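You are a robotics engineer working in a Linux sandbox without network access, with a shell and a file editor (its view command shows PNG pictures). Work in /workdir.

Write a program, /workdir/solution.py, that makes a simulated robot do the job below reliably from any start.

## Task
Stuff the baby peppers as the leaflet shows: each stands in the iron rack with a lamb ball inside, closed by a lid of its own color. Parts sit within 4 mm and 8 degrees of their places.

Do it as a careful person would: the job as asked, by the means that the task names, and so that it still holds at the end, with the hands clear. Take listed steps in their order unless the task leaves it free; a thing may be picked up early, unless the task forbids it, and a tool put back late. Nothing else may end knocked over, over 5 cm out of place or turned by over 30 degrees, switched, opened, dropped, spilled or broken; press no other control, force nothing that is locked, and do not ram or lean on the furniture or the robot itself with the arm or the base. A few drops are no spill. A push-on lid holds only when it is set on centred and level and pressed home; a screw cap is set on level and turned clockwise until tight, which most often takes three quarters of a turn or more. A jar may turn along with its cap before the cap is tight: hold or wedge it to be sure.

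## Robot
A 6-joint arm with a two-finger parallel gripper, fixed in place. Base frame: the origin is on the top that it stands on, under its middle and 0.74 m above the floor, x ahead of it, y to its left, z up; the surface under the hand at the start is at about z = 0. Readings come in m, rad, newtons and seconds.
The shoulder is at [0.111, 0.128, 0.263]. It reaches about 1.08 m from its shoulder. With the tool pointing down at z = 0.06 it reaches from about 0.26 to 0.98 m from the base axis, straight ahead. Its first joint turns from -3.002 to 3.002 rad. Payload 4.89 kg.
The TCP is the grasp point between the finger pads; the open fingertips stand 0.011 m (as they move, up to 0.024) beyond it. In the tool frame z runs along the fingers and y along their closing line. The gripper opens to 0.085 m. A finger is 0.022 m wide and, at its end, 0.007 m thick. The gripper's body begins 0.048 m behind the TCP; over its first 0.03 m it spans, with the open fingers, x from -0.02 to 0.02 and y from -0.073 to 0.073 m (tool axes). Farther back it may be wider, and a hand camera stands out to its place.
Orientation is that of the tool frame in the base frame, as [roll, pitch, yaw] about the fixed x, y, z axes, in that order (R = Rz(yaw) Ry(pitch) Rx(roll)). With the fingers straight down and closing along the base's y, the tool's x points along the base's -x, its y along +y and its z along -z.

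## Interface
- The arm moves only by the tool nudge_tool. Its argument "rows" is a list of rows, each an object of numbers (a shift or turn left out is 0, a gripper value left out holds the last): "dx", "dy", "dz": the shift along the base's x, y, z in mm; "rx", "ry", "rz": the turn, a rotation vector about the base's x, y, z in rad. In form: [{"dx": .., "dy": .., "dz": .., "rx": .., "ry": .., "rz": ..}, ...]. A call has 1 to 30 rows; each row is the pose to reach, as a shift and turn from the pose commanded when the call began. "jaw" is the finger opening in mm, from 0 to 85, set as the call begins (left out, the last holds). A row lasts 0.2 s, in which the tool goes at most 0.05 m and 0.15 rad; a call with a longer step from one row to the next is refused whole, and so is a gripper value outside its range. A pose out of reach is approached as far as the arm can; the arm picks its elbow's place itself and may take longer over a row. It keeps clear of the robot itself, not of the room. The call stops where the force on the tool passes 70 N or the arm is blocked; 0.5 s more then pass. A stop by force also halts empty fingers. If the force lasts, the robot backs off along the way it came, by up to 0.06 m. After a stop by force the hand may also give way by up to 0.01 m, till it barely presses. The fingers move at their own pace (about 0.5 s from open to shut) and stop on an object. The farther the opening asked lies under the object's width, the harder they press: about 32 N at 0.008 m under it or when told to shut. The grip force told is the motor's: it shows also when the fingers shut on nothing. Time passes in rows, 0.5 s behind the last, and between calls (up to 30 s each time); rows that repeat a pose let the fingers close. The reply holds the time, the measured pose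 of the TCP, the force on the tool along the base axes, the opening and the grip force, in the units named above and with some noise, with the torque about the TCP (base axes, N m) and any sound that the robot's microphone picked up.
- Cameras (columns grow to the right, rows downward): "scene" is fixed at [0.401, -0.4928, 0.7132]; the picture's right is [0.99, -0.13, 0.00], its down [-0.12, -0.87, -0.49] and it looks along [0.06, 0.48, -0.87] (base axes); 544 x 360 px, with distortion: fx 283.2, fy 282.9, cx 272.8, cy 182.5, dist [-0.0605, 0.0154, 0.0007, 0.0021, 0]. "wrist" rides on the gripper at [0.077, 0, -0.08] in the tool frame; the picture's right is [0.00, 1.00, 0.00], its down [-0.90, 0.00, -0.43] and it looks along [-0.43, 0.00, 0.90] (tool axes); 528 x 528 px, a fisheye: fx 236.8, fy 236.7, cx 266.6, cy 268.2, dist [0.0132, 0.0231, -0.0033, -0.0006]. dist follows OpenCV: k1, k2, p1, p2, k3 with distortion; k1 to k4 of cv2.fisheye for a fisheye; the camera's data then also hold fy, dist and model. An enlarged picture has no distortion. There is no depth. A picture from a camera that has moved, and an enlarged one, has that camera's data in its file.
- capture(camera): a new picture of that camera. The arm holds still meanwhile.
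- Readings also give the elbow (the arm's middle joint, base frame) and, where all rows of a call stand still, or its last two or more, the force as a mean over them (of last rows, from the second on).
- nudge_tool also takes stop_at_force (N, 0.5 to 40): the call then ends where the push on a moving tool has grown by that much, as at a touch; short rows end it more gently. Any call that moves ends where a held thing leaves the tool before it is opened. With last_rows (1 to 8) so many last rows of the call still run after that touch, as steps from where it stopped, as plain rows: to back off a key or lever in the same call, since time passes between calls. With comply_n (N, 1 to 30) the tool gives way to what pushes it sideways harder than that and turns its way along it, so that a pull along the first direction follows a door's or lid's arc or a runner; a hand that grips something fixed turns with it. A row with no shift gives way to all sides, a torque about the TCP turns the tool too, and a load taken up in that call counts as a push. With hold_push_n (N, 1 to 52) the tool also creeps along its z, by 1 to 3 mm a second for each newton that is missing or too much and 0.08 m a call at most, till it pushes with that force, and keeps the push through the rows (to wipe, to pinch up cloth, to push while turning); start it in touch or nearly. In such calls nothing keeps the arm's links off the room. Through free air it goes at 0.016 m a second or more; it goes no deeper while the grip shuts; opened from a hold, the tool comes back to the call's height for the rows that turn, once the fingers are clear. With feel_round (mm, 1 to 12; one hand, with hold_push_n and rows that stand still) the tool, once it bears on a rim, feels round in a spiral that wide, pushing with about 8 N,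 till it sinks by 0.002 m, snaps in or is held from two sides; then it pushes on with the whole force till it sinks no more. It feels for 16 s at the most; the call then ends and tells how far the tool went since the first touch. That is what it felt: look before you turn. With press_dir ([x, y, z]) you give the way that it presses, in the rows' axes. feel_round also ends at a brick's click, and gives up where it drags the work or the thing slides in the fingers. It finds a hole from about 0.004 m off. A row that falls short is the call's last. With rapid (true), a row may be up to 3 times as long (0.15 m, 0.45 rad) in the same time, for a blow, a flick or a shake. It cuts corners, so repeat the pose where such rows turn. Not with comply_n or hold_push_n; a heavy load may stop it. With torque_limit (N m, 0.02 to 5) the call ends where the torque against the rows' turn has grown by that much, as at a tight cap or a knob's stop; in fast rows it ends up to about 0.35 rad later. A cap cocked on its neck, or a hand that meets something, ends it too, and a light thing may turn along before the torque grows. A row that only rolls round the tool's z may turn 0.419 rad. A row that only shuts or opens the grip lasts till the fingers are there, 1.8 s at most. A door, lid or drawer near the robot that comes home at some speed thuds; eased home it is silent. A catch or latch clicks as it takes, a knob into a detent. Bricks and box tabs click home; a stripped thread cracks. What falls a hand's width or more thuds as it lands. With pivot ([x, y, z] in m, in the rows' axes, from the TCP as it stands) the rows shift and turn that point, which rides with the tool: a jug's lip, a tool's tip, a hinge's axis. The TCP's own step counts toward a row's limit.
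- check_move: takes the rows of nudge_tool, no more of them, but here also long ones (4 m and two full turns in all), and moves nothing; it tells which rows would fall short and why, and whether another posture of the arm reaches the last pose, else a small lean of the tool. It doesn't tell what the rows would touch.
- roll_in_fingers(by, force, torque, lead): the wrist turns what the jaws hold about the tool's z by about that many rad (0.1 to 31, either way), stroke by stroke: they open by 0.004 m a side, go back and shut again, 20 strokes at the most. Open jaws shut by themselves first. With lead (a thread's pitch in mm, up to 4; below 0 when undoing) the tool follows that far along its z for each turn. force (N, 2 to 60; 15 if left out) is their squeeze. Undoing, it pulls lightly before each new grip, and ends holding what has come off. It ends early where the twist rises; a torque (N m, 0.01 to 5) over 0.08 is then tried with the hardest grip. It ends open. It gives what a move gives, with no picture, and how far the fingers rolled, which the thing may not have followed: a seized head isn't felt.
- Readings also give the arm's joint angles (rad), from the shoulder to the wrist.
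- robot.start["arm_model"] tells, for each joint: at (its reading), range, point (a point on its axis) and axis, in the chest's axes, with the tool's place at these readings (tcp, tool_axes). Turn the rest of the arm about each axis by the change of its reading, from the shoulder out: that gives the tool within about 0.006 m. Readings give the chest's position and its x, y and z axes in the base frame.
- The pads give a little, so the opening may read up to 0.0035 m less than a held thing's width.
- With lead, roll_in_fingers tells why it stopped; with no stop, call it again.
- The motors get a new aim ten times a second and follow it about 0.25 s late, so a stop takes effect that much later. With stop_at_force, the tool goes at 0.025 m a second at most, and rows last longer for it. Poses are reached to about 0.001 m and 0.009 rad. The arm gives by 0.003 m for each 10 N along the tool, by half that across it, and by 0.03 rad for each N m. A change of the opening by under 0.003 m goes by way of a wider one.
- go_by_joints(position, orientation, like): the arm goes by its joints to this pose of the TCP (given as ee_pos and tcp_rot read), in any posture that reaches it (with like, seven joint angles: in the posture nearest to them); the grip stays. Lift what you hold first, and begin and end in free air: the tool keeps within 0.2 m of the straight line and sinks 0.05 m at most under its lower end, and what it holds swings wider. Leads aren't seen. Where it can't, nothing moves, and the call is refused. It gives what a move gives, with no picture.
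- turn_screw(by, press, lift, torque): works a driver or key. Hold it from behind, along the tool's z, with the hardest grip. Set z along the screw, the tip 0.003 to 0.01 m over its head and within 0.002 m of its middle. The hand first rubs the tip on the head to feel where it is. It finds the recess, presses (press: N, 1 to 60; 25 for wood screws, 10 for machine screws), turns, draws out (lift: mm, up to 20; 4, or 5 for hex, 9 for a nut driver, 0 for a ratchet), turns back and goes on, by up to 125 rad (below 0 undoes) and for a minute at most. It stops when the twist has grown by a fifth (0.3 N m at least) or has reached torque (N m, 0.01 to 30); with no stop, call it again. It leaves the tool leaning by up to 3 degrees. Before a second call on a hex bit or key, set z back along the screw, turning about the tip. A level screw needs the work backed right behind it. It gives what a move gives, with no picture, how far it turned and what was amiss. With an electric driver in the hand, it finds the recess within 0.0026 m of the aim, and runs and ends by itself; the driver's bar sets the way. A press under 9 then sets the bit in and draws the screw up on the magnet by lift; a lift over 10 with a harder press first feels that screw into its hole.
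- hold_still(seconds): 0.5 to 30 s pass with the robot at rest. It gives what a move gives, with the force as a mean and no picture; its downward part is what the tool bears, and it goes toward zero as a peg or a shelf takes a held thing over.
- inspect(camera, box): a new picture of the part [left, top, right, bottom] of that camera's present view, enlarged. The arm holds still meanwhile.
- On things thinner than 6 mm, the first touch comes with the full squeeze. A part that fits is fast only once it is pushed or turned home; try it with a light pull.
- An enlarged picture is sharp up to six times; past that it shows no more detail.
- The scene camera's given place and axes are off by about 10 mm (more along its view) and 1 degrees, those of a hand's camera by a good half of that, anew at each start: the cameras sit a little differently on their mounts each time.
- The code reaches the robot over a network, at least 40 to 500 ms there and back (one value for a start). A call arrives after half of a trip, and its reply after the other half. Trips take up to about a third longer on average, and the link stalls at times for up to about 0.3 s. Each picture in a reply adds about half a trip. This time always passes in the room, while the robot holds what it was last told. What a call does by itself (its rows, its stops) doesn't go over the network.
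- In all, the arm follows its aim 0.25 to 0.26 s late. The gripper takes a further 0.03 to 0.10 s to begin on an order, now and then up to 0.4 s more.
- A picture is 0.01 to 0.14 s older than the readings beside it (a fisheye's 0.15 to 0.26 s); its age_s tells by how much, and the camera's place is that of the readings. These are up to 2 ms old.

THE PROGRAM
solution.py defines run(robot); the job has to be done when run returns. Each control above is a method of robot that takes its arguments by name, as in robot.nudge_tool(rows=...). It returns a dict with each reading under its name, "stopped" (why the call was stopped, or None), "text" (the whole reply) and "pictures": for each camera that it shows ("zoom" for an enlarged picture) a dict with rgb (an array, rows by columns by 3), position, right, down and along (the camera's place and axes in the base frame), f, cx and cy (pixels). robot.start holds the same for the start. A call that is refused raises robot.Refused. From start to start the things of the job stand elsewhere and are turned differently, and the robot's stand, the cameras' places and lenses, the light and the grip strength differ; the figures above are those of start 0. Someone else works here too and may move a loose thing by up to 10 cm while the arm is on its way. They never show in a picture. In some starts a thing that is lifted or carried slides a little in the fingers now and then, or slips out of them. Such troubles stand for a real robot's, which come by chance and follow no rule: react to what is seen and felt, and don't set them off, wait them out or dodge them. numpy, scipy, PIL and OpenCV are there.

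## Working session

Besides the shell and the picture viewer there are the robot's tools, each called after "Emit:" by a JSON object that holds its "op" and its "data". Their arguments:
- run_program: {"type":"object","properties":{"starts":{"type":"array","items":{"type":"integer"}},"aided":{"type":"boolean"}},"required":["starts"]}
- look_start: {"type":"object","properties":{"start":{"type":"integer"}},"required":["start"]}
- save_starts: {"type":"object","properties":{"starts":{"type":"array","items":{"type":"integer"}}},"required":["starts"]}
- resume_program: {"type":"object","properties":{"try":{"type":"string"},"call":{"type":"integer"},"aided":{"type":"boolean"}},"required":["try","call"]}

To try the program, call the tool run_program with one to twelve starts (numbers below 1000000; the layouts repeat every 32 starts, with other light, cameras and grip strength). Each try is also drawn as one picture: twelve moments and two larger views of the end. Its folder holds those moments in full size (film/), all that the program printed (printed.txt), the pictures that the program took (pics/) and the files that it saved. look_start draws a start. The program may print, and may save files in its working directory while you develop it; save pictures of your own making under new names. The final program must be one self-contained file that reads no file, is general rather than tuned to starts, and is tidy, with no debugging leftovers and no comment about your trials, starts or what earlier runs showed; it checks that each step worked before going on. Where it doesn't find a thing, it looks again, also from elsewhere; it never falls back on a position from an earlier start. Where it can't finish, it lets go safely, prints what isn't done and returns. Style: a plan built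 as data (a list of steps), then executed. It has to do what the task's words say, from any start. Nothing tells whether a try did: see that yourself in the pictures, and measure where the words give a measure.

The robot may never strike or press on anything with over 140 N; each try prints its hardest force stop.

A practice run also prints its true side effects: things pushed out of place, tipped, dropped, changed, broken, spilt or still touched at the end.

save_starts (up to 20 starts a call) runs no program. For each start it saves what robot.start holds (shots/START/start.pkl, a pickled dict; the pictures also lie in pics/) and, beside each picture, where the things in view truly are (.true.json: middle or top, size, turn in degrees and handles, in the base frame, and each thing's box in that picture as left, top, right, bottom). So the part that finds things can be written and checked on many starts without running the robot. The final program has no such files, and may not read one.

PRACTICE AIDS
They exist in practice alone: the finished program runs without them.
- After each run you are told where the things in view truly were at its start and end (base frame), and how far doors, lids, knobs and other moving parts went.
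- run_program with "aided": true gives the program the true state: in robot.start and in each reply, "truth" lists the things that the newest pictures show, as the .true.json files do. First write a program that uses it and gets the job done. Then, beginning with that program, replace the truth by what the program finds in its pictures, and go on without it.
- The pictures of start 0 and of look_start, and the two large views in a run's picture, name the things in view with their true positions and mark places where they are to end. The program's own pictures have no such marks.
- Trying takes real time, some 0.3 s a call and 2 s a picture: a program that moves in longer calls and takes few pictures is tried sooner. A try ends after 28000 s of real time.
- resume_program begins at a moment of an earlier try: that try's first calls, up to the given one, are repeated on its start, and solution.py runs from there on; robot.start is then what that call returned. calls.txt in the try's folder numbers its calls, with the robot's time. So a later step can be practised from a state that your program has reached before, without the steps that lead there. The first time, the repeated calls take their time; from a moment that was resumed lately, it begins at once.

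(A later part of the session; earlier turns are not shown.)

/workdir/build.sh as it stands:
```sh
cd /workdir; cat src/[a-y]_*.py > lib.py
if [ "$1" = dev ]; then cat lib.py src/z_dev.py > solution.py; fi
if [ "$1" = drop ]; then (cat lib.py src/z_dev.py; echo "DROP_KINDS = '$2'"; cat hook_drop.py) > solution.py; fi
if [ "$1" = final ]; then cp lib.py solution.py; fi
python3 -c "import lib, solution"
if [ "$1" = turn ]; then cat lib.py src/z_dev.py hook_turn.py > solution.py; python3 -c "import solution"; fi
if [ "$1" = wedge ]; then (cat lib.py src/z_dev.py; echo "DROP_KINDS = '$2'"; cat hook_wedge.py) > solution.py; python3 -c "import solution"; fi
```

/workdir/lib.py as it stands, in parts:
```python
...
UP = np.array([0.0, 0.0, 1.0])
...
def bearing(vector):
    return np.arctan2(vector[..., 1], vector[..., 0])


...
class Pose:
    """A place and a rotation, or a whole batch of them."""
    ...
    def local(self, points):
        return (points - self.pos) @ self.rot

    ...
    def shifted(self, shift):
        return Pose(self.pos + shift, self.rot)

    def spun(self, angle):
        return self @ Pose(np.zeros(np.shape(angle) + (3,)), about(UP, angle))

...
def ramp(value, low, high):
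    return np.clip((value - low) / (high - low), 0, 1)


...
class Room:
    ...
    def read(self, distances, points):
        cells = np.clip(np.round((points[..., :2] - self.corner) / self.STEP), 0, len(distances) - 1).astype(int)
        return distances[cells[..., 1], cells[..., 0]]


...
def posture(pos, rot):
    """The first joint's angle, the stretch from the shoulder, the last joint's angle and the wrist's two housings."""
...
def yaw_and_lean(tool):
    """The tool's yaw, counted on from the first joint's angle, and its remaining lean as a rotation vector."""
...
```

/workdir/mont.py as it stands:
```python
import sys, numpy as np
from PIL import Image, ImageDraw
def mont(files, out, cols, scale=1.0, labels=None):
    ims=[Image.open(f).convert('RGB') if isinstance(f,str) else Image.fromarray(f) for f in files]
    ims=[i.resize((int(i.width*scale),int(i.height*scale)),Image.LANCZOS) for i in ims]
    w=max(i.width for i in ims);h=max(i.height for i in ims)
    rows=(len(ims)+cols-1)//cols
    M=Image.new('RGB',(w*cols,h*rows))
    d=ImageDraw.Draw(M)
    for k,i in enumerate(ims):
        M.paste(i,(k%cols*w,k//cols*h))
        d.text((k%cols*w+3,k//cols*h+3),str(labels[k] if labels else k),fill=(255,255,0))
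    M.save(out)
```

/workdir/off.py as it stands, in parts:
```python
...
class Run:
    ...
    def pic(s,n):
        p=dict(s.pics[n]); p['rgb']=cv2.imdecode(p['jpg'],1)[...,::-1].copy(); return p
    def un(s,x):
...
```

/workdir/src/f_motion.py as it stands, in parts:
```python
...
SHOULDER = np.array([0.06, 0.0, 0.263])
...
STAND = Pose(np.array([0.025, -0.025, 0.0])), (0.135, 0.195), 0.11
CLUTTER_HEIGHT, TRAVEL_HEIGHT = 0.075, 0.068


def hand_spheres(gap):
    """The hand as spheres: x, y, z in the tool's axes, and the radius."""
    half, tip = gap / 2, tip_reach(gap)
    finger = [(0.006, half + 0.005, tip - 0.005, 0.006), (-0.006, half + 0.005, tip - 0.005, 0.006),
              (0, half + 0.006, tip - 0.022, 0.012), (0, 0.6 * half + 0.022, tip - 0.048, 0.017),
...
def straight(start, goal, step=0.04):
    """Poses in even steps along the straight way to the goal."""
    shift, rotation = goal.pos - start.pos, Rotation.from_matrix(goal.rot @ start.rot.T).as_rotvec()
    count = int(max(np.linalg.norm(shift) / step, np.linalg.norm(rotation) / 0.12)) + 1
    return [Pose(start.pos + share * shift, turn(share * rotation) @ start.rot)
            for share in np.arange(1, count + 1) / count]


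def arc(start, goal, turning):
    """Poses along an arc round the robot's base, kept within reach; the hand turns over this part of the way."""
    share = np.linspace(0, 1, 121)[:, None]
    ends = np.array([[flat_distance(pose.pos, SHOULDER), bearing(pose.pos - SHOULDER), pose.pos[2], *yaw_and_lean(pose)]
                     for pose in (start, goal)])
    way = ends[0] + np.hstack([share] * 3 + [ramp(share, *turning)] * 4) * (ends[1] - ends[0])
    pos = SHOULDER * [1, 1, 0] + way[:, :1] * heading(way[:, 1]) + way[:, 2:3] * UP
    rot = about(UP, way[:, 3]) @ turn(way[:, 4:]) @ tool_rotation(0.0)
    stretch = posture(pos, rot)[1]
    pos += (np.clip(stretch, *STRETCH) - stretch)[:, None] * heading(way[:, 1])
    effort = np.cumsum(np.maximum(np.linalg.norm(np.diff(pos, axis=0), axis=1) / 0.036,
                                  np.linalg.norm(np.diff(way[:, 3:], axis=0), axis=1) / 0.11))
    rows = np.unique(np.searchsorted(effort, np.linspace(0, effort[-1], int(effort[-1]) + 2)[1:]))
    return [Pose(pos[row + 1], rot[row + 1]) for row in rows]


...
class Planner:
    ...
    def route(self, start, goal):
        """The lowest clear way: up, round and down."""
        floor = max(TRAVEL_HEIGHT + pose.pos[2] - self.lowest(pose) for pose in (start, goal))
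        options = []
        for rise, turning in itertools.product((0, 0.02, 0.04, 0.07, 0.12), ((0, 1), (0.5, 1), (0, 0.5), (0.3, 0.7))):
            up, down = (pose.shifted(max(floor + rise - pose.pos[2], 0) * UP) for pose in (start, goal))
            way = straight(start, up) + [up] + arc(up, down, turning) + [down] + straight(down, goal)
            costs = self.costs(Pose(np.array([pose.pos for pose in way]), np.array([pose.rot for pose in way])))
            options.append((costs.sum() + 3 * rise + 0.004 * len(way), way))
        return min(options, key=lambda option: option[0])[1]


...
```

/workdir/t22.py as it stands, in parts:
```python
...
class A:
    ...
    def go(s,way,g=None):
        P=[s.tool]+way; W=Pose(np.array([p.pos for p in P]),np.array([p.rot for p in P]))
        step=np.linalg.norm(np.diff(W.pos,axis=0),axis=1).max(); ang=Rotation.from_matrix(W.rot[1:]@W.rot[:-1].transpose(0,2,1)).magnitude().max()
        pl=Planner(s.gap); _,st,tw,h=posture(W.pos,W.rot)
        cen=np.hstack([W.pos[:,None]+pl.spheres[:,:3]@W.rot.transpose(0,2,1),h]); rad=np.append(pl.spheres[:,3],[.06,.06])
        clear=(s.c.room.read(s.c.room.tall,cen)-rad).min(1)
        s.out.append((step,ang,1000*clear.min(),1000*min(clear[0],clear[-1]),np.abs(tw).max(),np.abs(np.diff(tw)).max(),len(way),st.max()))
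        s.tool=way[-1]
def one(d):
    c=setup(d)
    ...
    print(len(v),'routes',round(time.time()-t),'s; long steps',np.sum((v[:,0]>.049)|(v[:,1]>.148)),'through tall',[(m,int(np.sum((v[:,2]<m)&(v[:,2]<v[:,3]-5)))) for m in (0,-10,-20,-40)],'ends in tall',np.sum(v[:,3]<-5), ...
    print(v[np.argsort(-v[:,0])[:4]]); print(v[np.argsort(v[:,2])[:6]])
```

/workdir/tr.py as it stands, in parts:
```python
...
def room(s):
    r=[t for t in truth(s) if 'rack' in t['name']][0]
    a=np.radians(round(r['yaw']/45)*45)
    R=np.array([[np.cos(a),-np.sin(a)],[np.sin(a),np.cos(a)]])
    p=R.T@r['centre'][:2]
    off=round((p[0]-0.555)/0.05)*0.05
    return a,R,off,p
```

```bash
cd /workdir && python3 - <<'E'
p='src/f_motion.py'; s=open(p).read()
def rep(a,b):
    global s
    assert s.count(a)==1,(s.count(a),a)
    s=s.replace(a,b)
rep('''def arc(start, goal, turning):
    """Poses along an arc round the robot's base, kept within reach; the hand turns over this part of the way."""
    share = np.linspace(0, 1, 121)[:, None]
''','''def arc(start, goal, turning, inward):
    """Poses along an arc round the base, kept within reach; the hand turns over this part of it, drawn in so far."""
    share = np.linspace(0, 1, 401)[:, None]
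''')
rep('''    pos = SHOULDER * [1, 1, 0] + way[:, :1] *''','''    way[:, :1] -= inward * ramp(np.minimum(share, 1 - share), 0, 0.3)
    pos = SHOULDER * [1, 1, 0] + way[:, :1] *''')
rep('''np.linspace(0, effort[-1], int(effort[-1]) + 2)[1:]))
    return [Pose(pos[row + 1], rot[row + 1]) for row in rows]''','''np.linspace(0, effort[-1], int(effort[-1]) + 2)[1:]))
    return [Pose(pos[row], rot[row]) for row in [0, *rows + 1]]''')
rep('''        for rise, turning in itertools.product((0, 0.02, 0.04, 0.07, 0.12), ((0, 1), (0.5, 1), (0, 0.5), (0.3, 0.7))):
            up, down = (pose.shifted(max(floor + rise - pose.pos[2], 0) * UP) for pose in (start, goal))
            way = straight(start, up) + [up] + arc(up, down, turning) + [down] + straight(down, goal)
''','''        for rise, (turning, inward) in itertools.product(RISES, ARCS):
            up, down = (pose.shifted(max(floor + rise - pose.pos[2], 0) * UP) for pose in (start, goal))
            across = arc(up, down, turning, inward)
            way = straight(start, across[0]) + across + [across[-1]] + straight(across[-1], goal)
''')
rep('''CLUTTER_HEIGHT, TRAVEL_HEIGHT = 0.075, 0.068
''','''CLUTTER_HEIGHT, TRAVEL_HEIGHT = 0.075, 0.068

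# The ways to choose from: how much higher they go; over which part the hand turns, and how far drawn in.
RISES = (0.0, 0.02, 0.04, 0.07, 0.12)
ARCS = [((0.0, 1.0), 0.0), ((0.5, 1.0), 0.0), ((0.0, 0.5), 0.0), ((0.3, 0.7), 0.0),
        ((0.3, 0.7), 0.07), ((0.3, 0.7), 0.15), ((0.3, 0.7), 0.25)]
''')
open(p,'w').write(s)
E
sh build.sh; python3 t22.py
```

```text
1176 routes 71 s; long steps 0 through tall [(0, 15), (-10, 11), (-20, 7), (-40, 1)] ends in tall 2 twist>3.05 0 wrap 0 len 18.027210884353742
[[  0.039   0.115 -27.987  42.6     1.685   0.122  25.      0.799]
 [  0.039   0.12  -45.855  38.999   1.678   0.117  25.      0.783]
 [  0.039   0.119 -38.79   46.079   1.679   0.117  25.      0.793]
 [  0.039   0.113  -0.002  25.022   1.574   0.124  31.      0.591]]
[[  0.039   0.12  -45.855  38.999   1.678   0.117  25.      0.783]
 [  0.036   0.127 -39.996  25.022   2.127   0.181  50.      0.678]
 [  0.036   0.127 -39.996  25.022   2.126   0.18   50.      0.678]
 [  0.039   0.119 -38.79   46.079   1.679   0.117  25.      0.793]
 [  0.034   0.111 -31.71   17.759   1.63    0.119  27.      0.8  ]
 [  0.036   0.126 -30.001  25.022   2.122   0.164  45.      0.697]]
```

```bash
cd /workdir && python3 - <<'E'
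s=open('t22.py').read()
s=s.replace("        s.tool=way[-1]\n","""        if clear.min()<-0.01 and clear.min()<min(clear[0],clear[-1])-0.005:
            k=clear.argmin(); j=(s.c.room.read(s.c.room.tall,cen[k])-rad).argmin(); R=s.c.rack; R=R if R.local(SHOULDER)[0]<0 else R.spun(np.pi)
            print('clear',round(1000*clear.min()),'row',k,len(P),'sphere',j,'at',1000*R.local(cen[k,j]),'from',1000*R.local(W.pos[0]),'to',1000*R.local(W.pos[-1]),'yaws',np.degrees([yaw_and_lean(P[0])[0]-bearing(W.pos[0]),yaw_and_lean(P[-1])[0]-bearing(W.pos[-1])]).round(),flush=True)
        s.tool=way[-1]
""").replace("    print(v[np.argsort(-v[:,0])[:4]]); print(v[np.argsort(v[:,2])[:6]])\n","")
open('t22.py','w').write(s)
E
python3 t22.py
```

```text
clear -46 row 14 26 sphere 20 at [   0.5 -340.4  377.6] from [ -30.  -172.1  156.9] to [  36.9 -165.3   69. ] yaws [-100.    6.]
clear -39 row 13 26 sphere 20 at [ -13.8 -340.7  378. ] from [ -30.4 -172.2  156.9] to [  36.5 -164.    69. ] yaws [-100.    5.]
clear -32 row 11 28 sphere 20 at [ -63.6 -338.2  464.3] from [ -29.4 -157.9  140. ] to [  27.1 -164.6   80.1] yaws [-101.    6.]
clear -40 row 17 51 sphere 20 at [  -3.9 -348.   369. ] from [ 222.8 -153.2  140. ] to [ 235.3 -165.    69.3] yaws [-131.   96.]
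clear -40 row 18 51 sphere 20 at [   4.5 -345.7  370.4] from [ 223.8 -152.9  140. ] to [ 236.3 -164.7   69.3] yaws [-131.   96.]
clear -18 row 16 33 sphere 20 at [-200.5 -319.3  404.9] from [  -7.3 -214.2  156.9] to [  56.5 -205.    93.7] yaws [-109.   -2.]
clear -15 row 7 20 sphere 19 at [-305.    70.7  431.5] from [-203.5   65.   196.3] to [-219.2  123.5  156.9] yaws [ 44. 113.]
clear -15 row 13 33 sphere 20 at [ -44.  -318.7  387.5] from [ -27.9 -157.8  140. ] to [  15.  -131.4   69.1] yaws [-105.   46.]
clear -28 row 14 26 sphere 20 at [  -5.6 -330.2  418.6] from [ -30.4 -172.2  156.9] to [  27.1 -164.6   80.1] yaws [-100.    6.]
clear -30 row 14 46 sphere 20 at [  67.  -333.5  367.5] from [ 224.2 -152.7  140. ] to [ 237.7 -168.9   75.1] yaws [-132.   96.]
clear -14 row 13 38 sphere 20 at [ -98.6 -317.1  361.4] from [ -28.6 -153.9  140. ] to [ -23.6 -152.7   94.3] yaws [-105.   93.]
1176 routes 72 s; long steps 0 through tall [(0, 15), (-10, 11), (-20, 7), (-40, 1)] ends in tall 2 twist>3.05 0 wrap 0 len 18.027210884353742
```

```bash
cd /workdir && sh build.sh wedge "pepper ball lid" && awk 'length>120{print FILENAME": "FNR}' lib.py; cat > wsum.sh <<'E'
for d in "$@"; do echo "== $d drops $(grep -c DROP $d/printed.txt)"; grep -v '^$' $d/printed.txt | grep -vE "^--|^   \[|^   grasp|^TRUE|^DROP|dropped by hook|'heard': 'thud'\}" | cut -c1-150 | uniq -c | head -${N:-14}; done
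E
```

```text
(no output)
```

Emit:
{"op": "run_program", "data": {"starts": [0,18,6,11,27,30], "aided": true}}

```text
start 0: the program ran to its end; ended at 2044 s after 912 calls; force stops 0; side effects: none; picture: runs/021_start0/film.png
truly, at the start (base frame, m): iron pepper rack middle [0.562, -0.223, 0.016], turned -45.0 degrees; red baby pepper middle [0.403, -0.106, 0.026], turned -45.0 degrees; lamb ball middle [0.643, -0.095, 0.02], turned 130.0 degrees; red pepper lid middle [0.844, -0.351, 0.02], turned 142.0 degrees; yellow baby pepper middle [0.503, 0.124, 0.026], turned 30.0 degrees; lamb ball middle [0.684, -0.144, 0.02], turned -180.0 degrees; yellow pepper lid middle [0.497, -0.46, 0.02], turned -163.0 degrees; green baby pepper middle [0.201, -0.117, 0.026], turned -67.0 degrees; lamb ball middle [0.726, -0.193, 0.02], turned -130.0 degrees; green pepper lid middle [0.774, -0.39, 0.02], turned -46.0 degrees; green baby pepper middle [0.503, -0.027, 0.026], turned -139.0 degrees; lamb ball middle [0.561, 0.065, 0.016], turned -43.0 degrees; green pepper lid middle [0.725, -0.336, 0.02], turned -46.0 degrees; yellow baby pepper middle [0.299, -0.158, 0.026], turned -31.0 degrees; lamb ball middle [0.724, -0.11, 0.02], turned -30.0 degrees; yellow pepper lid middle [0.786, -0.259, 0.02], turned -22.0 degrees
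truly, at the end (base frame, m): iron pepper rack middle [0.563, -0.223, 0.016], turned -45.0 degrees; red baby pepper middle [0.482, -0.195, 0.032], turned -137.0 degrees; red pepper lid middle [0.646, -0.25, 0.072], turned -47.0 degrees; yellow baby pepper middle [0.534, -0.251, 0.032], turned -44.0 degrees; yellow pepper lid middle [0.535, -0.25, 0.072], turned 45.0 degrees; green baby pepper middle [0.591, -0.305, 0.032], turned -136.0 degrees; green pepper lid middle [0.591, -0.306, 0.072], turned 137.0 degrees; green baby pepper middle [0.535, -0.14, 0.032], turned -134.0 degrees; green pepper lid middle [0.536, -0.138, 0.072], turned 47.0 degrees; yellow baby pepper middle [0.59, -0.197, 0.032], turned 45.0 degrees; yellow pepper lid middle [0.59, -0.196, 0.072], turned 45.0 degrees; red baby pepper middle [0.646, -0.251, 0.032], turned -44.0 degrees; red pepper lid middle [0.482, -0.195, 0.072], turned -44.0 degrees; meatball dish middle [0.704, -0.127, 0.005], turned -50.0 degrees; leaflet middle [0.788, 0.057, 0.133], turned -43.0 degrees

start 18: the program ran to its end; ended at 1872 s after 853 calls; force stops 0; side effects: none; picture: runs/021_start18/film.png
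truly, at the start (base frame, m): iron pepper rack middle [0.655, 0.24, 0.016], turned 0.0 degrees; red baby pepper middle [0.459, 0.311, 0.026], turned -180.0 degrees; lamb ball middle [0.591, 0.384, 0.02], turned -180.0 degrees; red pepper lid middle [0.879, 0.421, 0.02], turned -112.0 degrees; yellow baby pepper middle [0.37, 0.467, 0.026], turned 132.0 degrees; lamb ball middle [0.655, 0.384, 0.02], turned -130.0 degrees; yellow pepper lid middle [0.796, 0.095, 0.02], turned 172.0 degrees; green baby pepper middle [0.326, 0.087, 0.026], turned 124.0 degrees; lamb ball middle [0.719, 0.384, 0.02], turned -80.0 degrees; green pepper lid middle [0.935, 0.267, 0.02], turned -88.0 degrees; green baby pepper middle [0.357, 0.374, 0.026], turned -180.0 degrees; lamb ball middle [0.572, 0.448, 0.02], turned 126.0 degrees; green pepper lid middle [0.84, 0.303, 0.02], turned -8.0 degrees; yellow baby pepper middle [0.432, 0.209, 0.026], turned -60.0 degrees; lamb ball middle [0.655, 0.436, 0.02], turned 20.0 degrees; yellow pepper lid middle [0.797, 0.378, 0.02], turned 93.0 degrees
truly, at the end (base frame, m): iron pepper rack middle [0.655, 0.24, 0.016], turned 0.0 degrees; red baby pepper middle [0.734, 0.279, 0.032], turned -1.0 degrees; red pepper lid middle [0.577, 0.2, 0.072], turned -91.0 degrees; yellow baby pepper middle [0.653, 0.28, 0.032], turned 178.0 degrees; yellow pepper lid middle [0.654, 0.201, 0.072], turned 180.0 degrees; green baby pepper middle [0.576, 0.279, 0.032], turned 0.0 degrees; green pepper lid middle [0.732, 0.199, 0.072], turned -179.0 degrees; green baby pepper middle [0.733, 0.2, 0.032], turned 180.0 degrees; green pepper lid middle [0.576, 0.28, 0.072], turned -1.0 degrees; yellow baby pepper middle [0.655, 0.201, 0.032], turned 180.0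 degrees; yellow pepper lid middle [0.653, 0.28, 0.072], turned -89.0 degrees; red baby pepper middle [0.576, 0.201, 0.032], turned -5.0 degrees; red pepper lid middle [0.734, 0.278, 0.072], turned 88.0 degrees; meatball dish middle [0.655, 0.41, 0.005], turned 0.0 degrees; leaflet middle [0.668, 0.605, 0.133], turned 1.0 degrees

start 6: the program ran to its end; ended at 1842 s after 873 calls; force stops 0; side effects: none; picture: runs/021_start6/film.png
truly, at the start (base frame, m): iron pepper rack middle [0.552, 0.207, 0.016], turned 4.0 degrees; red baby pepper middle [0.352, 0.28, 0.026], turned 70.0 degrees; lamb ball middle [0.506, 0.375, 0.02], turned 174.0 degrees; red pepper lid middle [0.839, 0.422, 0.02], turned 148.0 degrees; yellow baby pepper middle [0.311, 0.497, 0.026], turned -160.0 degrees; lamb ball middle [0.57, 0.369, 0.02], turned -136.0 degrees; yellow pepper lid middle [0.765, 0.178, 0.02], turned 166.0 degrees; green baby pepper middle [0.219, 0.176, 0.026], turned 106.0 degrees; lamb ball middle [0.634, 0.362, 0.02], turned -86.0 degrees; green pepper lid middle [0.846, 0.202, 0.02], turned 161.0 degrees; green baby pepper middle [0.344, 0.378, 0.026], turned -81.0 degrees; lamb ball middle [0.429, 0.456, 0.016], turned 14.0 degrees; green pepper lid middle [0.772, 0.289, 0.02], turned -22.0 degrees; yellow baby pepper middle [0.354, 0.113, 0.026], turned 173.0 degrees; lamb ball middle [0.575, 0.421, 0.02], turned 14.0 degrees; yellow pepper lid middle [0.746, 0.376, 0.02], turned -40.0 degrees
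truly, at the end (base frame, m): iron pepper rack middle [0.552, 0.207, 0.016], turned 4.0 degrees; red baby pepper middle [0.476, 0.162, 0.032], turned -84.0 degrees; red pepper lid middle [0.627, 0.251, 0.072], turned 4.0 degrees; yellow baby pepper middle [0.555, 0.168, 0.032], turned 94.0 degrees; yellow pepper lid middle [0.555, 0.168, 0.072], turned 95.0 degrees; green baby pepper middle [0.471, 0.239, 0.032], turned 4.0 degrees; green pepper lid middle [0.632, 0.174, 0.072], turned 5.0 degrees; green baby pepper middle [0.633, 0.174, 0.032], turned -86.0 degrees; green pepper lid middle [0.471, 0.24, 0.072], turned 4.0 degrees; yellow baby pepper middle [0.549, 0.246, 0.032], turned -176.0 degrees; yellow pepper lid middle [0.549, 0.247, 0.072], turned 4.0 degrees; red baby pepper middle [0.627, 0.252, 0.032], turned 5.0 degrees; red pepper lid middle [0.475, 0.161, 0.072], turned -85.0 degrees; meatball dish middle [0.573, 0.395, 0.005], turned -6.0 degrees; leaflet middle [0.613, 0.592, 0.133], turned 0.0 degrees

start 11: the program ran to its end; ended at 1710 s after 784 calls; force stops 0; side effects: none; picture: runs/021_start11/film.png
truly, at the start (base frame, m): iron pepper rack middle [0.293, 0.633, 0.016], turned 45.0 degrees; red baby pepper middle [0.172, 0.459, 0.026], turned -146.0 degrees; lamb ball middle [0.146, 0.689, 0.02], turned -135.0 degrees; red pepper lid middle [0.448, 0.871, 0.02], turned 86.0 degrees; yellow baby pepper middle [-0.005, 0.531, 0.026], turned 179.0 degrees; lamb ball middle [0.192, 0.716, 0.02], turned 51.0 degrees; yellow pepper lid middle [0.567, 0.624, 0.02], turned -162.0 degrees; green baby pepper middle [0.317, 0.359, 0.026], turned 162.0 degrees; lamb ball middle [0.254, 0.789, 0.02], turned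 -7.0 degrees; green pepper lid middle [0.496, 0.793, 0.02], turned -143.0 degrees; green baby pepper middle [0.076, 0.612, 0.026], turned 180.0 degrees; lamb ball middle [0.088, 0.724, 0.02], turned -19.0 degrees; green pepper lid middle [0.449, 0.739, 0.02], turned -42.0 degrees; yellow baby pepper middle [0.205, 0.382, 0.026], turned 155.0 degrees; lamb ball middle [0.155, 0.771, 0.02], turned 65.0 degrees; yellow pepper lid middle [0.385, 0.813, 0.02], turned 55.0 degrees
truly, at the end (base frame, m): iron pepper rack middle [0.293, 0.633, 0.016], turned 45.0 degrees; red baby pepper middle [0.322, 0.715, 0.032], turned -45.0 degrees; red pepper lid middle [0.267, 0.549, 0.072], turned -44.0 degrees; yellow baby pepper middle [0.321, 0.605, 0.032], turned -135.0 degrees; yellow pepper lid middle [0.322, 0.605, 0.072], turned -135.0 degrees; green baby pepper middle [0.211, 0.605, 0.032], turned -135.0 degrees; green pepper lid middle [0.377, 0.662, 0.072], turned -134.0 degrees; green baby pepper middle [0.377, 0.661, 0.032], turned 135.0 degrees; green pepper lid middle [0.213, 0.605, 0.072], turned -133.0 degrees; yellow baby pepper middle [0.267, 0.66, 0.032], turned -135.0 degrees; yellow pepper lid middle [0.268, 0.661, 0.072], turned 45.0 degrees; red baby pepper middle [0.267, 0.55, 0.032], turned 47.0 degrees; red pepper lid middle [0.324, 0.715, 0.072], turned -44.0 degrees; meatball dish middle [0.172, 0.758, 0.005], turned 46.0 degrees; leaflet middle [0.016, 0.864, 0.133], turned 43.0 degrees

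start 27: the program ran to its end; ended at 1654 s after 792 calls; force stops 0; side effects: none; picture: runs/021_start27/film.png
truly, at the start (base frame, m): iron pepper rack middle [0.607, 0.216, 0.016], turned 4.0 degrees; red baby pepper middle [0.398, 0.251, 0.026], turned -95.0 degrees; lamb ball middle [0.478, 0.368, 0.018], turned -112.0 degrees; red pepper lid middle [0.858, 0.451, 0.02], turned 113.0 degrees; yellow baby pepper middle [0.323, 0.424, 0.026], turned -122.0 degrees; lamb ball middle [0.556, 0.357, 0.02], turned 61.0 degrees; yellow pepper lid middle [0.798, 0.19, 0.02], turned -127.0 degrees; green baby pepper middle [0.291, 0.137, 0.026], turned -163.0 degrees; lamb ball middle [0.657, 0.368, 0.02], turned -78.0 degrees; green pepper lid middle [0.879, 0.36, 0.02], turned -85.0 degrees; green baby pepper middle [0.406, 0.354, 0.026], turned -63.0 degrees; lamb ball middle [0.433, 0.457, 0.016], turned -152.0 degrees; green pepper lid middle [0.798, 0.3, 0.02], turned -12.0 degrees; yellow baby pepper middle [0.483, 0.048, 0.026], turned -112.0 degrees; lamb ball middle [0.591, 0.417, 0.02], turned 22.0 degrees; yellow pepper lid middle [0.87, 0.285, 0.02], turned -179.0 degrees
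truly, at the end (base frame, m): iron pepper rack middle [0.607, 0.216, 0.016], turned 4.0 degrees; red baby pepper middle [0.531, 0.172, 0.032], turned -86.0 degrees; red pepper lid middle [0.683, 0.26, 0.072], turned -87.0 degrees; yellow baby pepper middle [0.604, 0.255, 0.032], turned -86.0 degrees; yellow pepper lid middle [0.611, 0.176, 0.072], turned -177.0 degrees; green baby pepper middle [0.688, 0.182, 0.032], turned -178.0 degrees; green pepper lid middle [0.688, 0.181, 0.072], turned 93.0 degrees; green baby pepper middle [0.527, 0.25, 0.032], turned -85.0 degrees; green pepper lid middle [0.525, 0.251, 0.072], turned -87.0 degrees; yellow baby pepper middle [0.61, 0.176, 0.032], turned -177.0 degrees; yellow pepper lid middle [0.603, 0.255, 0.072], turned 5.0 degrees; red baby pepper middle [0.683, 0.26, 0.032], turned 4.0 degrees; red pepper lid middle [0.53, 0.172, 0.072], turned 93.0 degrees; meatball dish middle [0.592, 0.392, 0.005], turned 2.0 degrees; leaflet middle [0.591, 0.604, 0.133], turned 2.0 degrees

start 30: the program ran to its end; ended at 2048 s after 937 calls; force stops 0; side effects: none; picture: runs/021_start30/film.png
truly, at the start (base frame, m): iron pepper rack middle [0.562, -0.213, 0.016], turned -45.0 degrees; red baby pepper middle [0.422, -0.084, 0.026], turned 124.0 degrees; lamb ball middle [0.619, -0.076, 0.02], turned 135.0 degrees; red pepper lid middle [0.92, -0.236, 0.02], turned 86.0 degrees; yellow baby pepper middle [0.506, 0.102, 0.026], turned -2.0 degrees; lamb ball middle [0.664, -0.121, 0.02], turned -175.0 degrees; yellow pepper lid middle [0.565, -0.407, 0.02], turned -16.0 degrees; green baby pepper middle [0.251, -0.109, 0.026], turned -136.0 degrees; lamb ball middle [0.709, -0.166, 0.02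], turned -125.0 degrees; green pepper lid middle [0.846, -0.329, 0.02], turned 119.0 degrees; green baby pepper middle [0.574, 0.024, 0.026], turned -52.0 degrees; lamb ball middle [0.655, -0.039, 0.02], turned -75.0 degrees; green pepper lid middle [0.661, -0.368, 0.02], turned -56.0 degrees; yellow baby pepper middle [0.336, -0.139, 0.026], turned 12.0 degrees; lamb ball middle [0.701, -0.084, 0.02], turned -25.0 degrees; yellow pepper lid middle [0.777, -0.265, 0.02], turned -42.0 degrees
truly, at the end (base frame, m): iron pepper rack middle [0.562, -0.213, 0.016], turned -45.0 degrees; red baby pepper middle [0.644, -0.242, 0.032], turned 135.0 degrees; red pepper lid middle [0.644, -0.242, 0.072], turned -44.0 degrees; yellow baby pepper middle [0.589, -0.185, 0.032], turned 44.0 degrees; yellow pepper lid middle [0.537, -0.24, 0.072], turned 46.0 degrees; green baby pepper middle [0.591, -0.296, 0.032], turned -133.0 degrees; green pepper lid middle [0.591, -0.295, 0.072], turned 135.0 degrees; green baby pepper middle [0.535, -0.13, 0.032], turned 135.0 degrees; lamb ball middle [0.499, -0.077, 0.016], turned -163.0 degrees; green pepper lid middle [0.536, -0.13, 0.072], turned 45.0 degrees; yellow baby pepper middle [0.537, -0.24, 0.032], turned -44.0 degrees; yellow pepper lid middle [0.779, -0.265, 0.02], turned -43.0 degrees; red baby pepper middle [0.479, -0.185, 0.032], turned -45.0 degrees; red pepper lid middle [0.48, -0.185, 0.072], turned -45.0 degrees; meatball dish middle [0.682, -0.102, 0.005], turned -45.0 degrees; leaflet middle [0.806, 0.05, 0.133], turned -50.0 degrees
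```

```bash
cd /workdir; N=9 sh wsum.sh runs/021*; grep -v '^$' runs/021_start30/printed.txt | cut -c1-200 | grep -B8 -m2 "not found" | head -24
```

```text
== runs/021_start0 drops 18
      1 SWEEP 152 yellow pepper [ 0.743 -0.281  0.022] tilt 80 -> [ 0.785 -0.324  0.022] tool [ 0.785 -0.322  0.085]
      1 yellow pepper at hole 5: the fingers did not get hold of it
      1 SWEEP 180 yellow pepper [ 0.776 -0.311  0.022] tilt 80 -> [ 0.834 -0.295  0.022] tool [ 0.832 -0.289  0.083]
      1 yellow pepper at hole 5: the fingers did not get hold of it
      1    ?? call 259 {'the forearm leant on something, up to 78 N': ''}
      1 SWEEP 267 red pepper [ 0.614 -0.13   0.027] tilt 76 -> [ 0.584 -0.078  0.027] tool [ 0.583 -0.078  0.084]
      1 red pepper at hole 3: the fingers did not get hold of it
      1 red lid at hole 3: it does not sit right
      1 red lid at hole 4: it is not where it was
== runs/021_start11 drops 18
      1    !! call 195 t 425.0 stopped in row 8: the held thing left the tool; the commande [0.1449, 0.5801, 0.1258] 0.0384
      1 green pepper at hole 1: the move was stopped: stopped in row 8: the held thing left the tool; the commanded pose is now the measured one
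      1 All six peppers are stuffed and closed.
      1 calls 784 t 1710.4 real 1044 cpu 82 fmax 3.9
== runs/021_start18 drops 17
      1 green pepper at hole 1: it is not where it was
      1    !! call 652 t 1429.4 stopped in row 10: the held thing left the tool; the command [0.7867, 0.1098, 0.1179] 0.0001
      1 yellow lid at hole 5: the move was stopped: stopped in row 10: the held thing left the tool; the commanded pose is now the measured one
      1 yellow lid at hole 2: it has turned in the fingers
      1    !! call 776 t 1712.7 stopped in row 1: the held thing left the tool; the commande [0.6062, 0.0425, 0.052] 0.0364
      1 All six peppers are stuffed and closed.
      1 calls 853 t 1871.9 real 1155 cpu 94 fmax 14.3
== runs/021_start27 drops 17
      1 green pepper at hole 6: it is not where it was
      1    !! call 222 t 467.1 stopped in row 9: the held thing left the tool; the commande [0.4714, 0.252, 0.1273] 0.0383
      1 red pepper at hole 4: the move was stopped: stopped in row 9: the held thing left the tool; the commanded pose is now the measured one
      1    !! call 487 t 1021.7 stopped in row 7: the held thing left the tool; the commande [0.5083, 0.2387, 0.1044] 0.0238
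      1 lamb ball at hole 1: the move was stopped: stopped in row 7: the held thing left the tool; the commanded pose is now the measured one
      1 All six peppers are stuffed and closed.
      1 calls 792 t 1653.7 real 1024 cpu 84 fmax 4.2
== runs/021_start30 drops 16
      1 yellow pepper at hole 5: it does not sit right
      1 red pepper at hole 3: it is not where it was
      1 SWEEP 522 lamb ball [ 0.499 -0.077  0.017] tilt 0 -> [ 0.441 -0.061  0.017] tool [ 0.44  -0.063  0.107]
      1 lamb ball at hole 5: the fingers did not get hold of it
      1 SWEEP 546 lamb ball [ 0.5   -0.077  0.017] tilt 0 -> [ 0.442 -0.061  0.017] tool [ 0.441 -0.062  0.105]
      1 lamb ball at hole 5: the fingers did not get hold of it
      1 SWEEP 571 lamb ball [ 0.5   -0.078  0.017] tilt 0 -> [ 0.442 -0.062  0.017] tool [ 0.442 -0.062  0.107]
      1 lamb ball at hole 5: the fingers did not get hold of it
      1 SWEEP 597 lamb ball [ 0.499 -0.077  0.017] tilt 0 -> [ 0.441 -0.061  0.017] tool [ 0.442 -0.06   0.106]
== runs/021_start6 drops 18
      1 yellow pepper at hole 2: it does not sit right
      1 All six peppers are stuffed and closed.
      1 calls 873 t 1841.6 real 1144 cpu 88 fmax 3.5
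```

```bash
cd /workdir && grep -v '^$' runs/021_start0/printed.txt | cut -c1-170 | grep -B7 -A4 "forearm" | grep -v find_strays; sed -n 252,262p runs/021_start0/calls.txt | tr '\n' ';'; python3 - <<'E'
from off import *
r=Run('runs/021_start0')
rack=r.un([e for e in r.log if e['f']=='calibrate'][0]['result'])[1]
for e in r.log:
    if e['f']=='find_again' and 250<e['call']<266:
        v=r.un(e['args'])[1]; sw,st,tw,h=posture(v.tool.pos,v.tool.rot)
        print(e['call'],'tool',1000*v.tool.pos,'z',100*v.tool.rot[:,2],'stretch',round(st,3),'twist',round(tw,2),'housings',(1000*h).round().tolist())
q=Run('runs/021_start30')
ks=[e['call'] for e in q.log if e['f']=='find_again' and 500<e['call']<545][:2]
k0=[k for k in r.pics if 240<k<262]
mont([q.pic(k)['rgb'] for k in ks]+[r.pic(k)['rgb'] for k in (k0[0],k0[-1])],'v/a.png',4,0.6,labels=ks+[k0[0],k0[-1]])
E
```

```text
   [241] look_again/find_again yellow pepper 0.88 at [ 0.488 -0.072  0.029] moved [-0.  -0.1  0. ] tilt 0 | err [ 0.1 -0.4 -0. ] yaw 1 true tilt 0
   [248] look_from_above/best_fit yellow pepper 0.82 at [ 0.589 -0.193  0.074] moved [ 0.3  0.1 -0.3] tilt 1 | err [ 0.1 -0.3 -0.6] yaw -0 true tilt 1
   [248] misses_place/refine_rack 1.0000 moved [-0.2 -0.1  0. ]
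   [255] look_at_seat/best_fit yellow pepper 0.84 at [ 0.59  -0.197  0.035] moved [ 0.6 -0.7 -0.4] tilt 1 | err [ 1.1  0.3 -0.4] yaw 1 true tilt 0
-- red pepper at hole 3
   grasp cost 5.09 tilt 56 width 0.049
   [257] look_again/find_again red pepper 0.86 at [ 0.614 -0.131  0.027] moved [-0.   0.1 -0. ] tilt 76 | err [ 0.2 -0.8 -0.6] yaw -0 true tilt 76
   ?? call 259 {'the forearm leant on something, up to 78 N': ''}
   [262] look_again/find_again red pepper 0.85 at [ 0.614 -0.13   0.027] moved [-0.2  0.2  0. ] tilt 76 | err [-0.  -0.6 -0.6] yaw -0 true tilt 76
SWEEP 267 red pepper [ 0.614 -0.13   0.027] tilt 76 -> [ 0.584 -0.078  0.027] tool [ 0.583 -0.078  0.084]
red pepper at hole 3: the fingers did not get hold of it
252 584.2 s nudge_tool;253 585.7 s nudge_tool;254 588.3 s nudge_tool;255 588.6 s inspect;256 593.6 s nudge_tool;257 593.9 s inspect;258 595.4 s nudge_tool;259 598.9 s nudge_tool;260 599.8 s nudge_tool;261 601.3 s nudge_tool;262 601.5 s inspect;257 tool [577.3 -56.1  77.7] z [ 33.5 -75.7 -56. ] stretch 0.364 twist 0.19 housings [[411.0, 129.0, 161.0], [409.0, -5.0, 161.0]]
262 tool [576.3 -56.5  76.2] z [ 32.8 -76.  -56.1] stretch 0.364 twist 0.21 housings [[411.0, 129.0, 160.0], [409.0, -5.0, 160.0]]
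```

```bash
cd /workdir && ls && wc -l src/*.py && cat build.sh && cat src/f_motion.py
```

```text
base.py
build.sh
drops.sh
hook_drop.py
hook_turn.py
hook_wedge.py
lib.py
mont.py
off.py
pics
runs
shots
solution.py
src
src_old1
src_old2
start0
sum.sh
t1.py
t10.py
t11.py
t12.py
t13.py
t14.py
t15.py
t16.py
t17.py
t18.py
t19.py
t2.py
t20.py
t21.py
t22.py
t3.py
t4.py
t5.py
t6.py
t7.py
t8.py
t9.py
tr.py
v
wsum.sh
  121 src/a_head.py
  123 src/b_view.py
  112 src/c_rack.py
  272 src/d_parts.py
   91 src/e_room.py
  198 src/f_motion.py
  466 src/g_job.py
   77 src/z_dev.py
 1460 total
cd /workdir; cat src/[a-y]_*.py > lib.py
if [ "$1" = dev ]; then cat lib.py src/z_dev.py > solution.py; fi
if [ "$1" = drop ]; then (cat lib.py src/z_dev.py; echo "DROP_KINDS = '$2'"; cat hook_drop.py) > solution.py; fi
if [ "$1" = final ]; then cp lib.py solution.py; fi
python3 -c "import lib, solution"
if [ "$1" = turn ]; then cat lib.py src/z_dev.py hook_turn.py > solution.py; python3 -c "import solution"; fi
if [ "$1" = wedge ]; then (cat lib.py src/z_dev.py; echo "DROP_KINDS = '$2'"; cat hook_wedge.py) > solution.py; python3 -c "import solution"; fi


# ---------------------------------------------------------------- planning moves

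SHOULDER = np.array([0.06, 0.0, 0.263])
SIDE_OFFSET, KNUCKLE, HAND_LENGTH = 0.134, 0.100, 0.242
STRETCH, TWIST = (0.17, 0.80), 2.9
STAND = Pose(np.array([0.025, -0.025, 0.0])), (0.135, 0.195), 0.11
CLUTTER_HEIGHT, TRAVEL_HEIGHT = 0.075, 0.068

# The ways to choose from: how much higher they go; over which part the hand turns, and how far drawn in.
RISES = (0.0, 0.02, 0.04, 0.07, 0.12)
ARCS = [((0.0, 1.0), 0.0), ((0.5, 1.0), 0.0), ((0.0, 0.5), 0.0), ((0.3, 0.7), 0.0),
        ((0.3, 0.7), 0.07), ((0.3, 0.7), 0.15), ((0.3, 0.7), 0.25)]


def hand_spheres(gap):
    """The hand as spheres: x, y, z in the tool's axes, and the radius."""
    half, tip = gap / 2, tip_reach(gap)
    finger = [(0.006, half + 0.005, tip - 0.005, 0.006), (-0.006, half + 0.005, tip - 0.005, 0.006),
              (0, half + 0.006, tip - 0.022, 0.012), (0, 0.6 * half + 0.022, tip - 0.048, 0.017),
              (0, 0.048 + half / 8, -0.06, 0.02), (0, 0.05, -0.09, 0.022)]
    body = [(0, 0, -0.072, 0.026), (0, 0, -0.11, 0.043), (0, 0, -0.17, 0.045), (0, 0, -HAND_LENGTH, 0.06),
            (0.083, 0, -0.093, 0.023), (0.055, 0, -0.115, 0.025), (-0.044, 0, -0.115, 0.02)]
    return np.array(finger + [(x, -y, z, radius) for x, y, z, radius in finger] + body)


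def posture(pos, rot):
    """The first joint's angle, the stretch from the shoulder, the last joint's angle and the wrist's two housings."""
    wrist = pos - HAND_LENGTH * rot[..., 2]
    swing = bearing(wrist - SHOULDER) - np.arcsin(np.minimum(SIDE_OFFSET / flat_distance(wrist, SHOULDER), 1))
    side = heading(swing + QUARTER)
    hinge = unit(np.cross(rot[..., 2], side))
    knuckle = wrist - KNUCKLE * hinge
    forearm = knuckle - SIDE_OFFSET * side
    twist = np.arctan2(np.sum(rot[..., 1] * hinge, -1), -np.sum(rot[..., 0] * hinge, -1))
    return swing, np.linalg.norm(forearm - SHOULDER, axis=-1), twist, np.stack([knuckle, forearm], -2)


def yaw_and_lean(tool):
    """The tool's yaw, counted on from the first joint's angle, and its remaining lean as a rotation vector."""
    axis = np.cross(-UP, tool.rot[:, 2])
    lean = unit(axis) * np.arctan2(np.linalg.norm(axis), -tool.rot[2, 2])
    swing = posture(tool.pos, tool.rot)[0]
    yaw = swing + wrap(bearing(-(turn(-lean) @ tool.rot)[:, 0]) - swing)
    return np.append(yaw, about(UP, -yaw) @ lean)


def straight(start, goal, step=0.04):
    """Poses in even steps along the straight way to the goal."""
    shift, rotation = goal.pos - start.pos, Rotation.from_matrix(goal.rot @ start.rot.T).as_rotvec()
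    count = int(max(np.linalg.norm(shift) / step, np.linalg.norm(rotation) / 0.12)) + 1
    return [Pose(start.pos + share * shift, turn(share * rotation) @ start.rot)
            for share in np.arange(1, count + 1) / count]


def arc(start, goal, turning, inward):
    """Poses along an arc round the base, kept within reach; the hand turns over this part of it, drawn in so far."""
    share = np.linspace(0, 1, 401)[:, None]
    ends = np.array([[flat_distance(pose.pos, SHOULDER), bearing(pose.pos - SHOULDER), pose.pos[2], *yaw_and_lean(pose)]
                     for pose in (start, goal)])
    way = ends[0] + np.hstack([share] * 3 + [ramp(share, *turning)] * 4) * (ends[1] - ends[0])
    way[:, :1] -= inward * ramp(np.minimum(share, 1 - share), 0, 0.3)
    pos = SHOULDER * [1, 1, 0] + way[:, :1] * heading(way[:, 1]) + way[:, 2:3] * UP
    rot = about(UP, way[:, 3]) @ turn(way[:, 4:]) @ tool_rotation(0.0)
    stretch = posture(pos, rot)[1]
    pos += (np.clip(stretch, *STRETCH) - stretch)[:, None] * heading(way[:, 1])
    effort = np.cumsum(np.maximum(np.linalg.norm(np.diff(pos, axis=0), axis=1) / 0.036,
                                  np.linalg.norm(np.diff(way[:, 3:], axis=0), axis=1) / 0.11))
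    rows = np.unique(np.searchsorted(effort, np.linspace(0, effort[-1], int(effort[-1]) + 2)[1:]))
    return [Pose(pos[row], rot[row]) for row in [0, *rows + 1]]


def awkwardness(poses):
    """A mild preference for an upright hand with its last joint near the middle."""
    return 0.6 * (1 + poses.rot[:, 2, 2]) + 0.02 * posture(poses.pos, poses.rot)[2] ** 2


class Planner:
    """Rates poses of the hand by how near they come to things and to the limits of the arm."""

    def __init__(self, gap, room=None, rack=None, parts=(), held=None):
        self.room, self.spheres = room, hand_spheres(gap)
        if held:
            skin = np.vstack([piece[::55] for piece in held.pieces])
            self.spheres = np.vstack([self.spheres, np.insert(skin, 3, 0.001, axis=1)])
        self.boxes = [STAND] + [(rack, RACK_HALF, RACK_TOP)] * bool(rack)
        pieces = [piece for part in parts for piece in part.pieces]
        self.posts = [(piece.mean(0), flat_distance(piece, piece.mean(0)).max(), piece[:, 2].max()) for piece in pieces]

    def costs(self, poses):
        """About 1 for each spot of the hand that would just touch something."""
        pos, rot = poses.pos, poses.rot
        _, stretch, twist, housings = posture(pos, rot)
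        centres = np.hstack([pos[:, None] + self.spheres[:, :3] @ rot.transpose(0, 2, 1), housings])
        radii, height = np.append(self.spheres[:, 3], [0.06, 0.06]), centres[..., 2]

        def crowding(beside, top, wanted):
            above = height - top
            clear = np.hypot(np.maximum(beside, 0), np.maximum(above, 0)) + np.minimum(np.maximum(beside, above), 0)
            return np.maximum(1 - (clear - radii) / wanted, 0) ** 2

        cost = crowding(-1.0, 0.0, 0.004)
        for (pose, half, top), wanted in zip(self.boxes, (0.03, 0.006)):
            cost += crowding((np.abs(pose.local(centres)[..., :2]) - half).max(-1), top, wanted)
        for middle, radius, top in self.posts:
            cost += crowding(flat_distance(centres, middle) - radius, top, 0.012)
        if self.room:
            cost += crowding(self.room.read(self.room.tall, centres), 1.0, 0.02)
            cost += 0.1 * np.minimum(crowding(self.room.read(self.room.low, centres), CLUTTER_HEIGHT, 0.012), 1)
        overreach = np.maximum(STRETCH[0] - stretch, 0) + np.maximum(stretch - STRETCH[1], 0)
        return cost.sum(1) + (overreach / 0.005) ** 2 + (np.maximum(np.abs(twist) - TWIST, 0) / 0.05) ** 2

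    def lowest(self, pose):
        return (pose.place(self.spheres[:, :3])[:, 2] - self.spheres[:, 3]).min()

    def route(self, start, goal):
        """The lowest clear way: up, round and down."""
        floor = max(TRAVEL_HEIGHT + pose.pos[2] - self.lowest(pose) for pose in (start, goal))
        options = []
        for rise, (turning, inward) in itertools.product(RISES, ARCS):
            up, down = (pose.shifted(max(floor + rise - pose.pos[2], 0) * UP) for pose in (start, goal))
            across = arc(up, down, turning, inward)
            way = straight(start, across[0]) + across + [across[-1]] + straight(across[-1], goal)
            costs = self.costs(Pose(np.array([pose.pos for pose in way]), np.array([pose.rot for pose in way])))
            options.append((costs.sum() + 3 * rise + 0.004 * len(way), way))
        return min(options, key=lambda option: option[0])[1]


# ---------------------------------------------------------------- the arm

class Arm:
    """Moves the hand and takes pictures with its camera."""

    def __init__(self, robot):
        self.robot, self.lens = robot, robot.start["pictures"]["wrist"]
        self.note(robot.start)
        self.mount = self.tool.inverse() @ camera_pose(self.lens)
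        self.mount_error, self.wood = Pose(np.zeros(3)), (0.0, 0.4)

    def note(self, reply):
        self.tool = Pose(np.array(reply["ee_pos"]), Rotation.from_euler("xyz", reply["tcp_rot"]).as_matrix())
        self.gap, self.stopped = reply["finger_gap"], reply["stopped"]

    def rows(self, poses):
        changes = [[*(pose.pos - self.tool.pos) * 1000, *Rotation.from_matrix(pose.rot @ self.tool.rot.T).as_rotvec()]
                   for pose in poses]
        return [dict(zip(("dx", "dy", "dz", "rx", "ry", "rz"), map(float, change))) for change in changes]

    def follow(self, poses, **options):
        """Goes through these poses; tells whether it did without being stopped."""
        while poses:
            count = len(poses) if len(poses) <= 30 else 24
            self.note(self.robot.nudge_tool(rows=self.rows(poses[:count]), **options))
            if self.stopped:
                return False
            poses = poses[count:] and straight(self.tool, poses[count]) + poses[count + 1:]
        return True

    def go(self, poses, gap=None):
        """Goes through these poses and comes to rest at the last."""
        options = {} if gap is None else {"jaw": 1000 * gap}
        if not self.follow(poses + poses[-1:] * 2, **options):
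            raise Trouble(f"the move was stopped: {self.stopped}")
        if np.linalg.norm(self.tool.pos - poses[-1].pos) > 0.015:
            raise Trouble("the arm does not reach there")

    def rise(self, distance):
        self.go(straight(self.tool, self.tool.shifted(distance * UP)))

    def settle(self, goal):
        """Takes out the last millimetres between the hand and a pose close by."""
        for _ in range(3):
            off = goal.inverse() @ self.tool
            if np.linalg.norm(off.pos) > 0.0006 or Rotation.from_matrix(off.rot).magnitude() > 0.01:
                self.go(straight(self.tool, goal))

    def feel(self, goal, step=0.005):
        """Goes straight to the goal, but stops at a touch; tells whether it got there."""
        return self.follow(straight(self.tool, goal, step), stop_at_force=4)

    def set_jaws(self, gap):
        self.note(self.robot.nudge_tool(rows=[{}], jaw=1000 * gap))

    def view(self, picture, gap):
        return View(picture, self.mount_error, camera_pose(picture) @ self.mount.inverse(), gap, self.wood)

    def look(self):
        return self.view(self.robot.capture(camera="wrist")["pictures"]["wrist"], self.gap)

    def look_closely(self, centre, radius):
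        """An enlarged picture of what lies within this radius of a place."""
        local = (self.tool @ self.mount @ self.mount_error).local(centre)
        size = self.lens["rgb"].shape[0]
        half = np.clip(self.lens["f"] * radius / np.linalg.norm(local), 30, size / 2 - 1)
        pixel = np.clip(to_pixels(local, self.lens), half, size - half)
        box = [float(edge) for edge in (*(pixel - half), *(pixel + half))]
        return self.view(self.robot.inspect(camera="wrist", box=box)["pictures"]["zoom"], self.gap)
```

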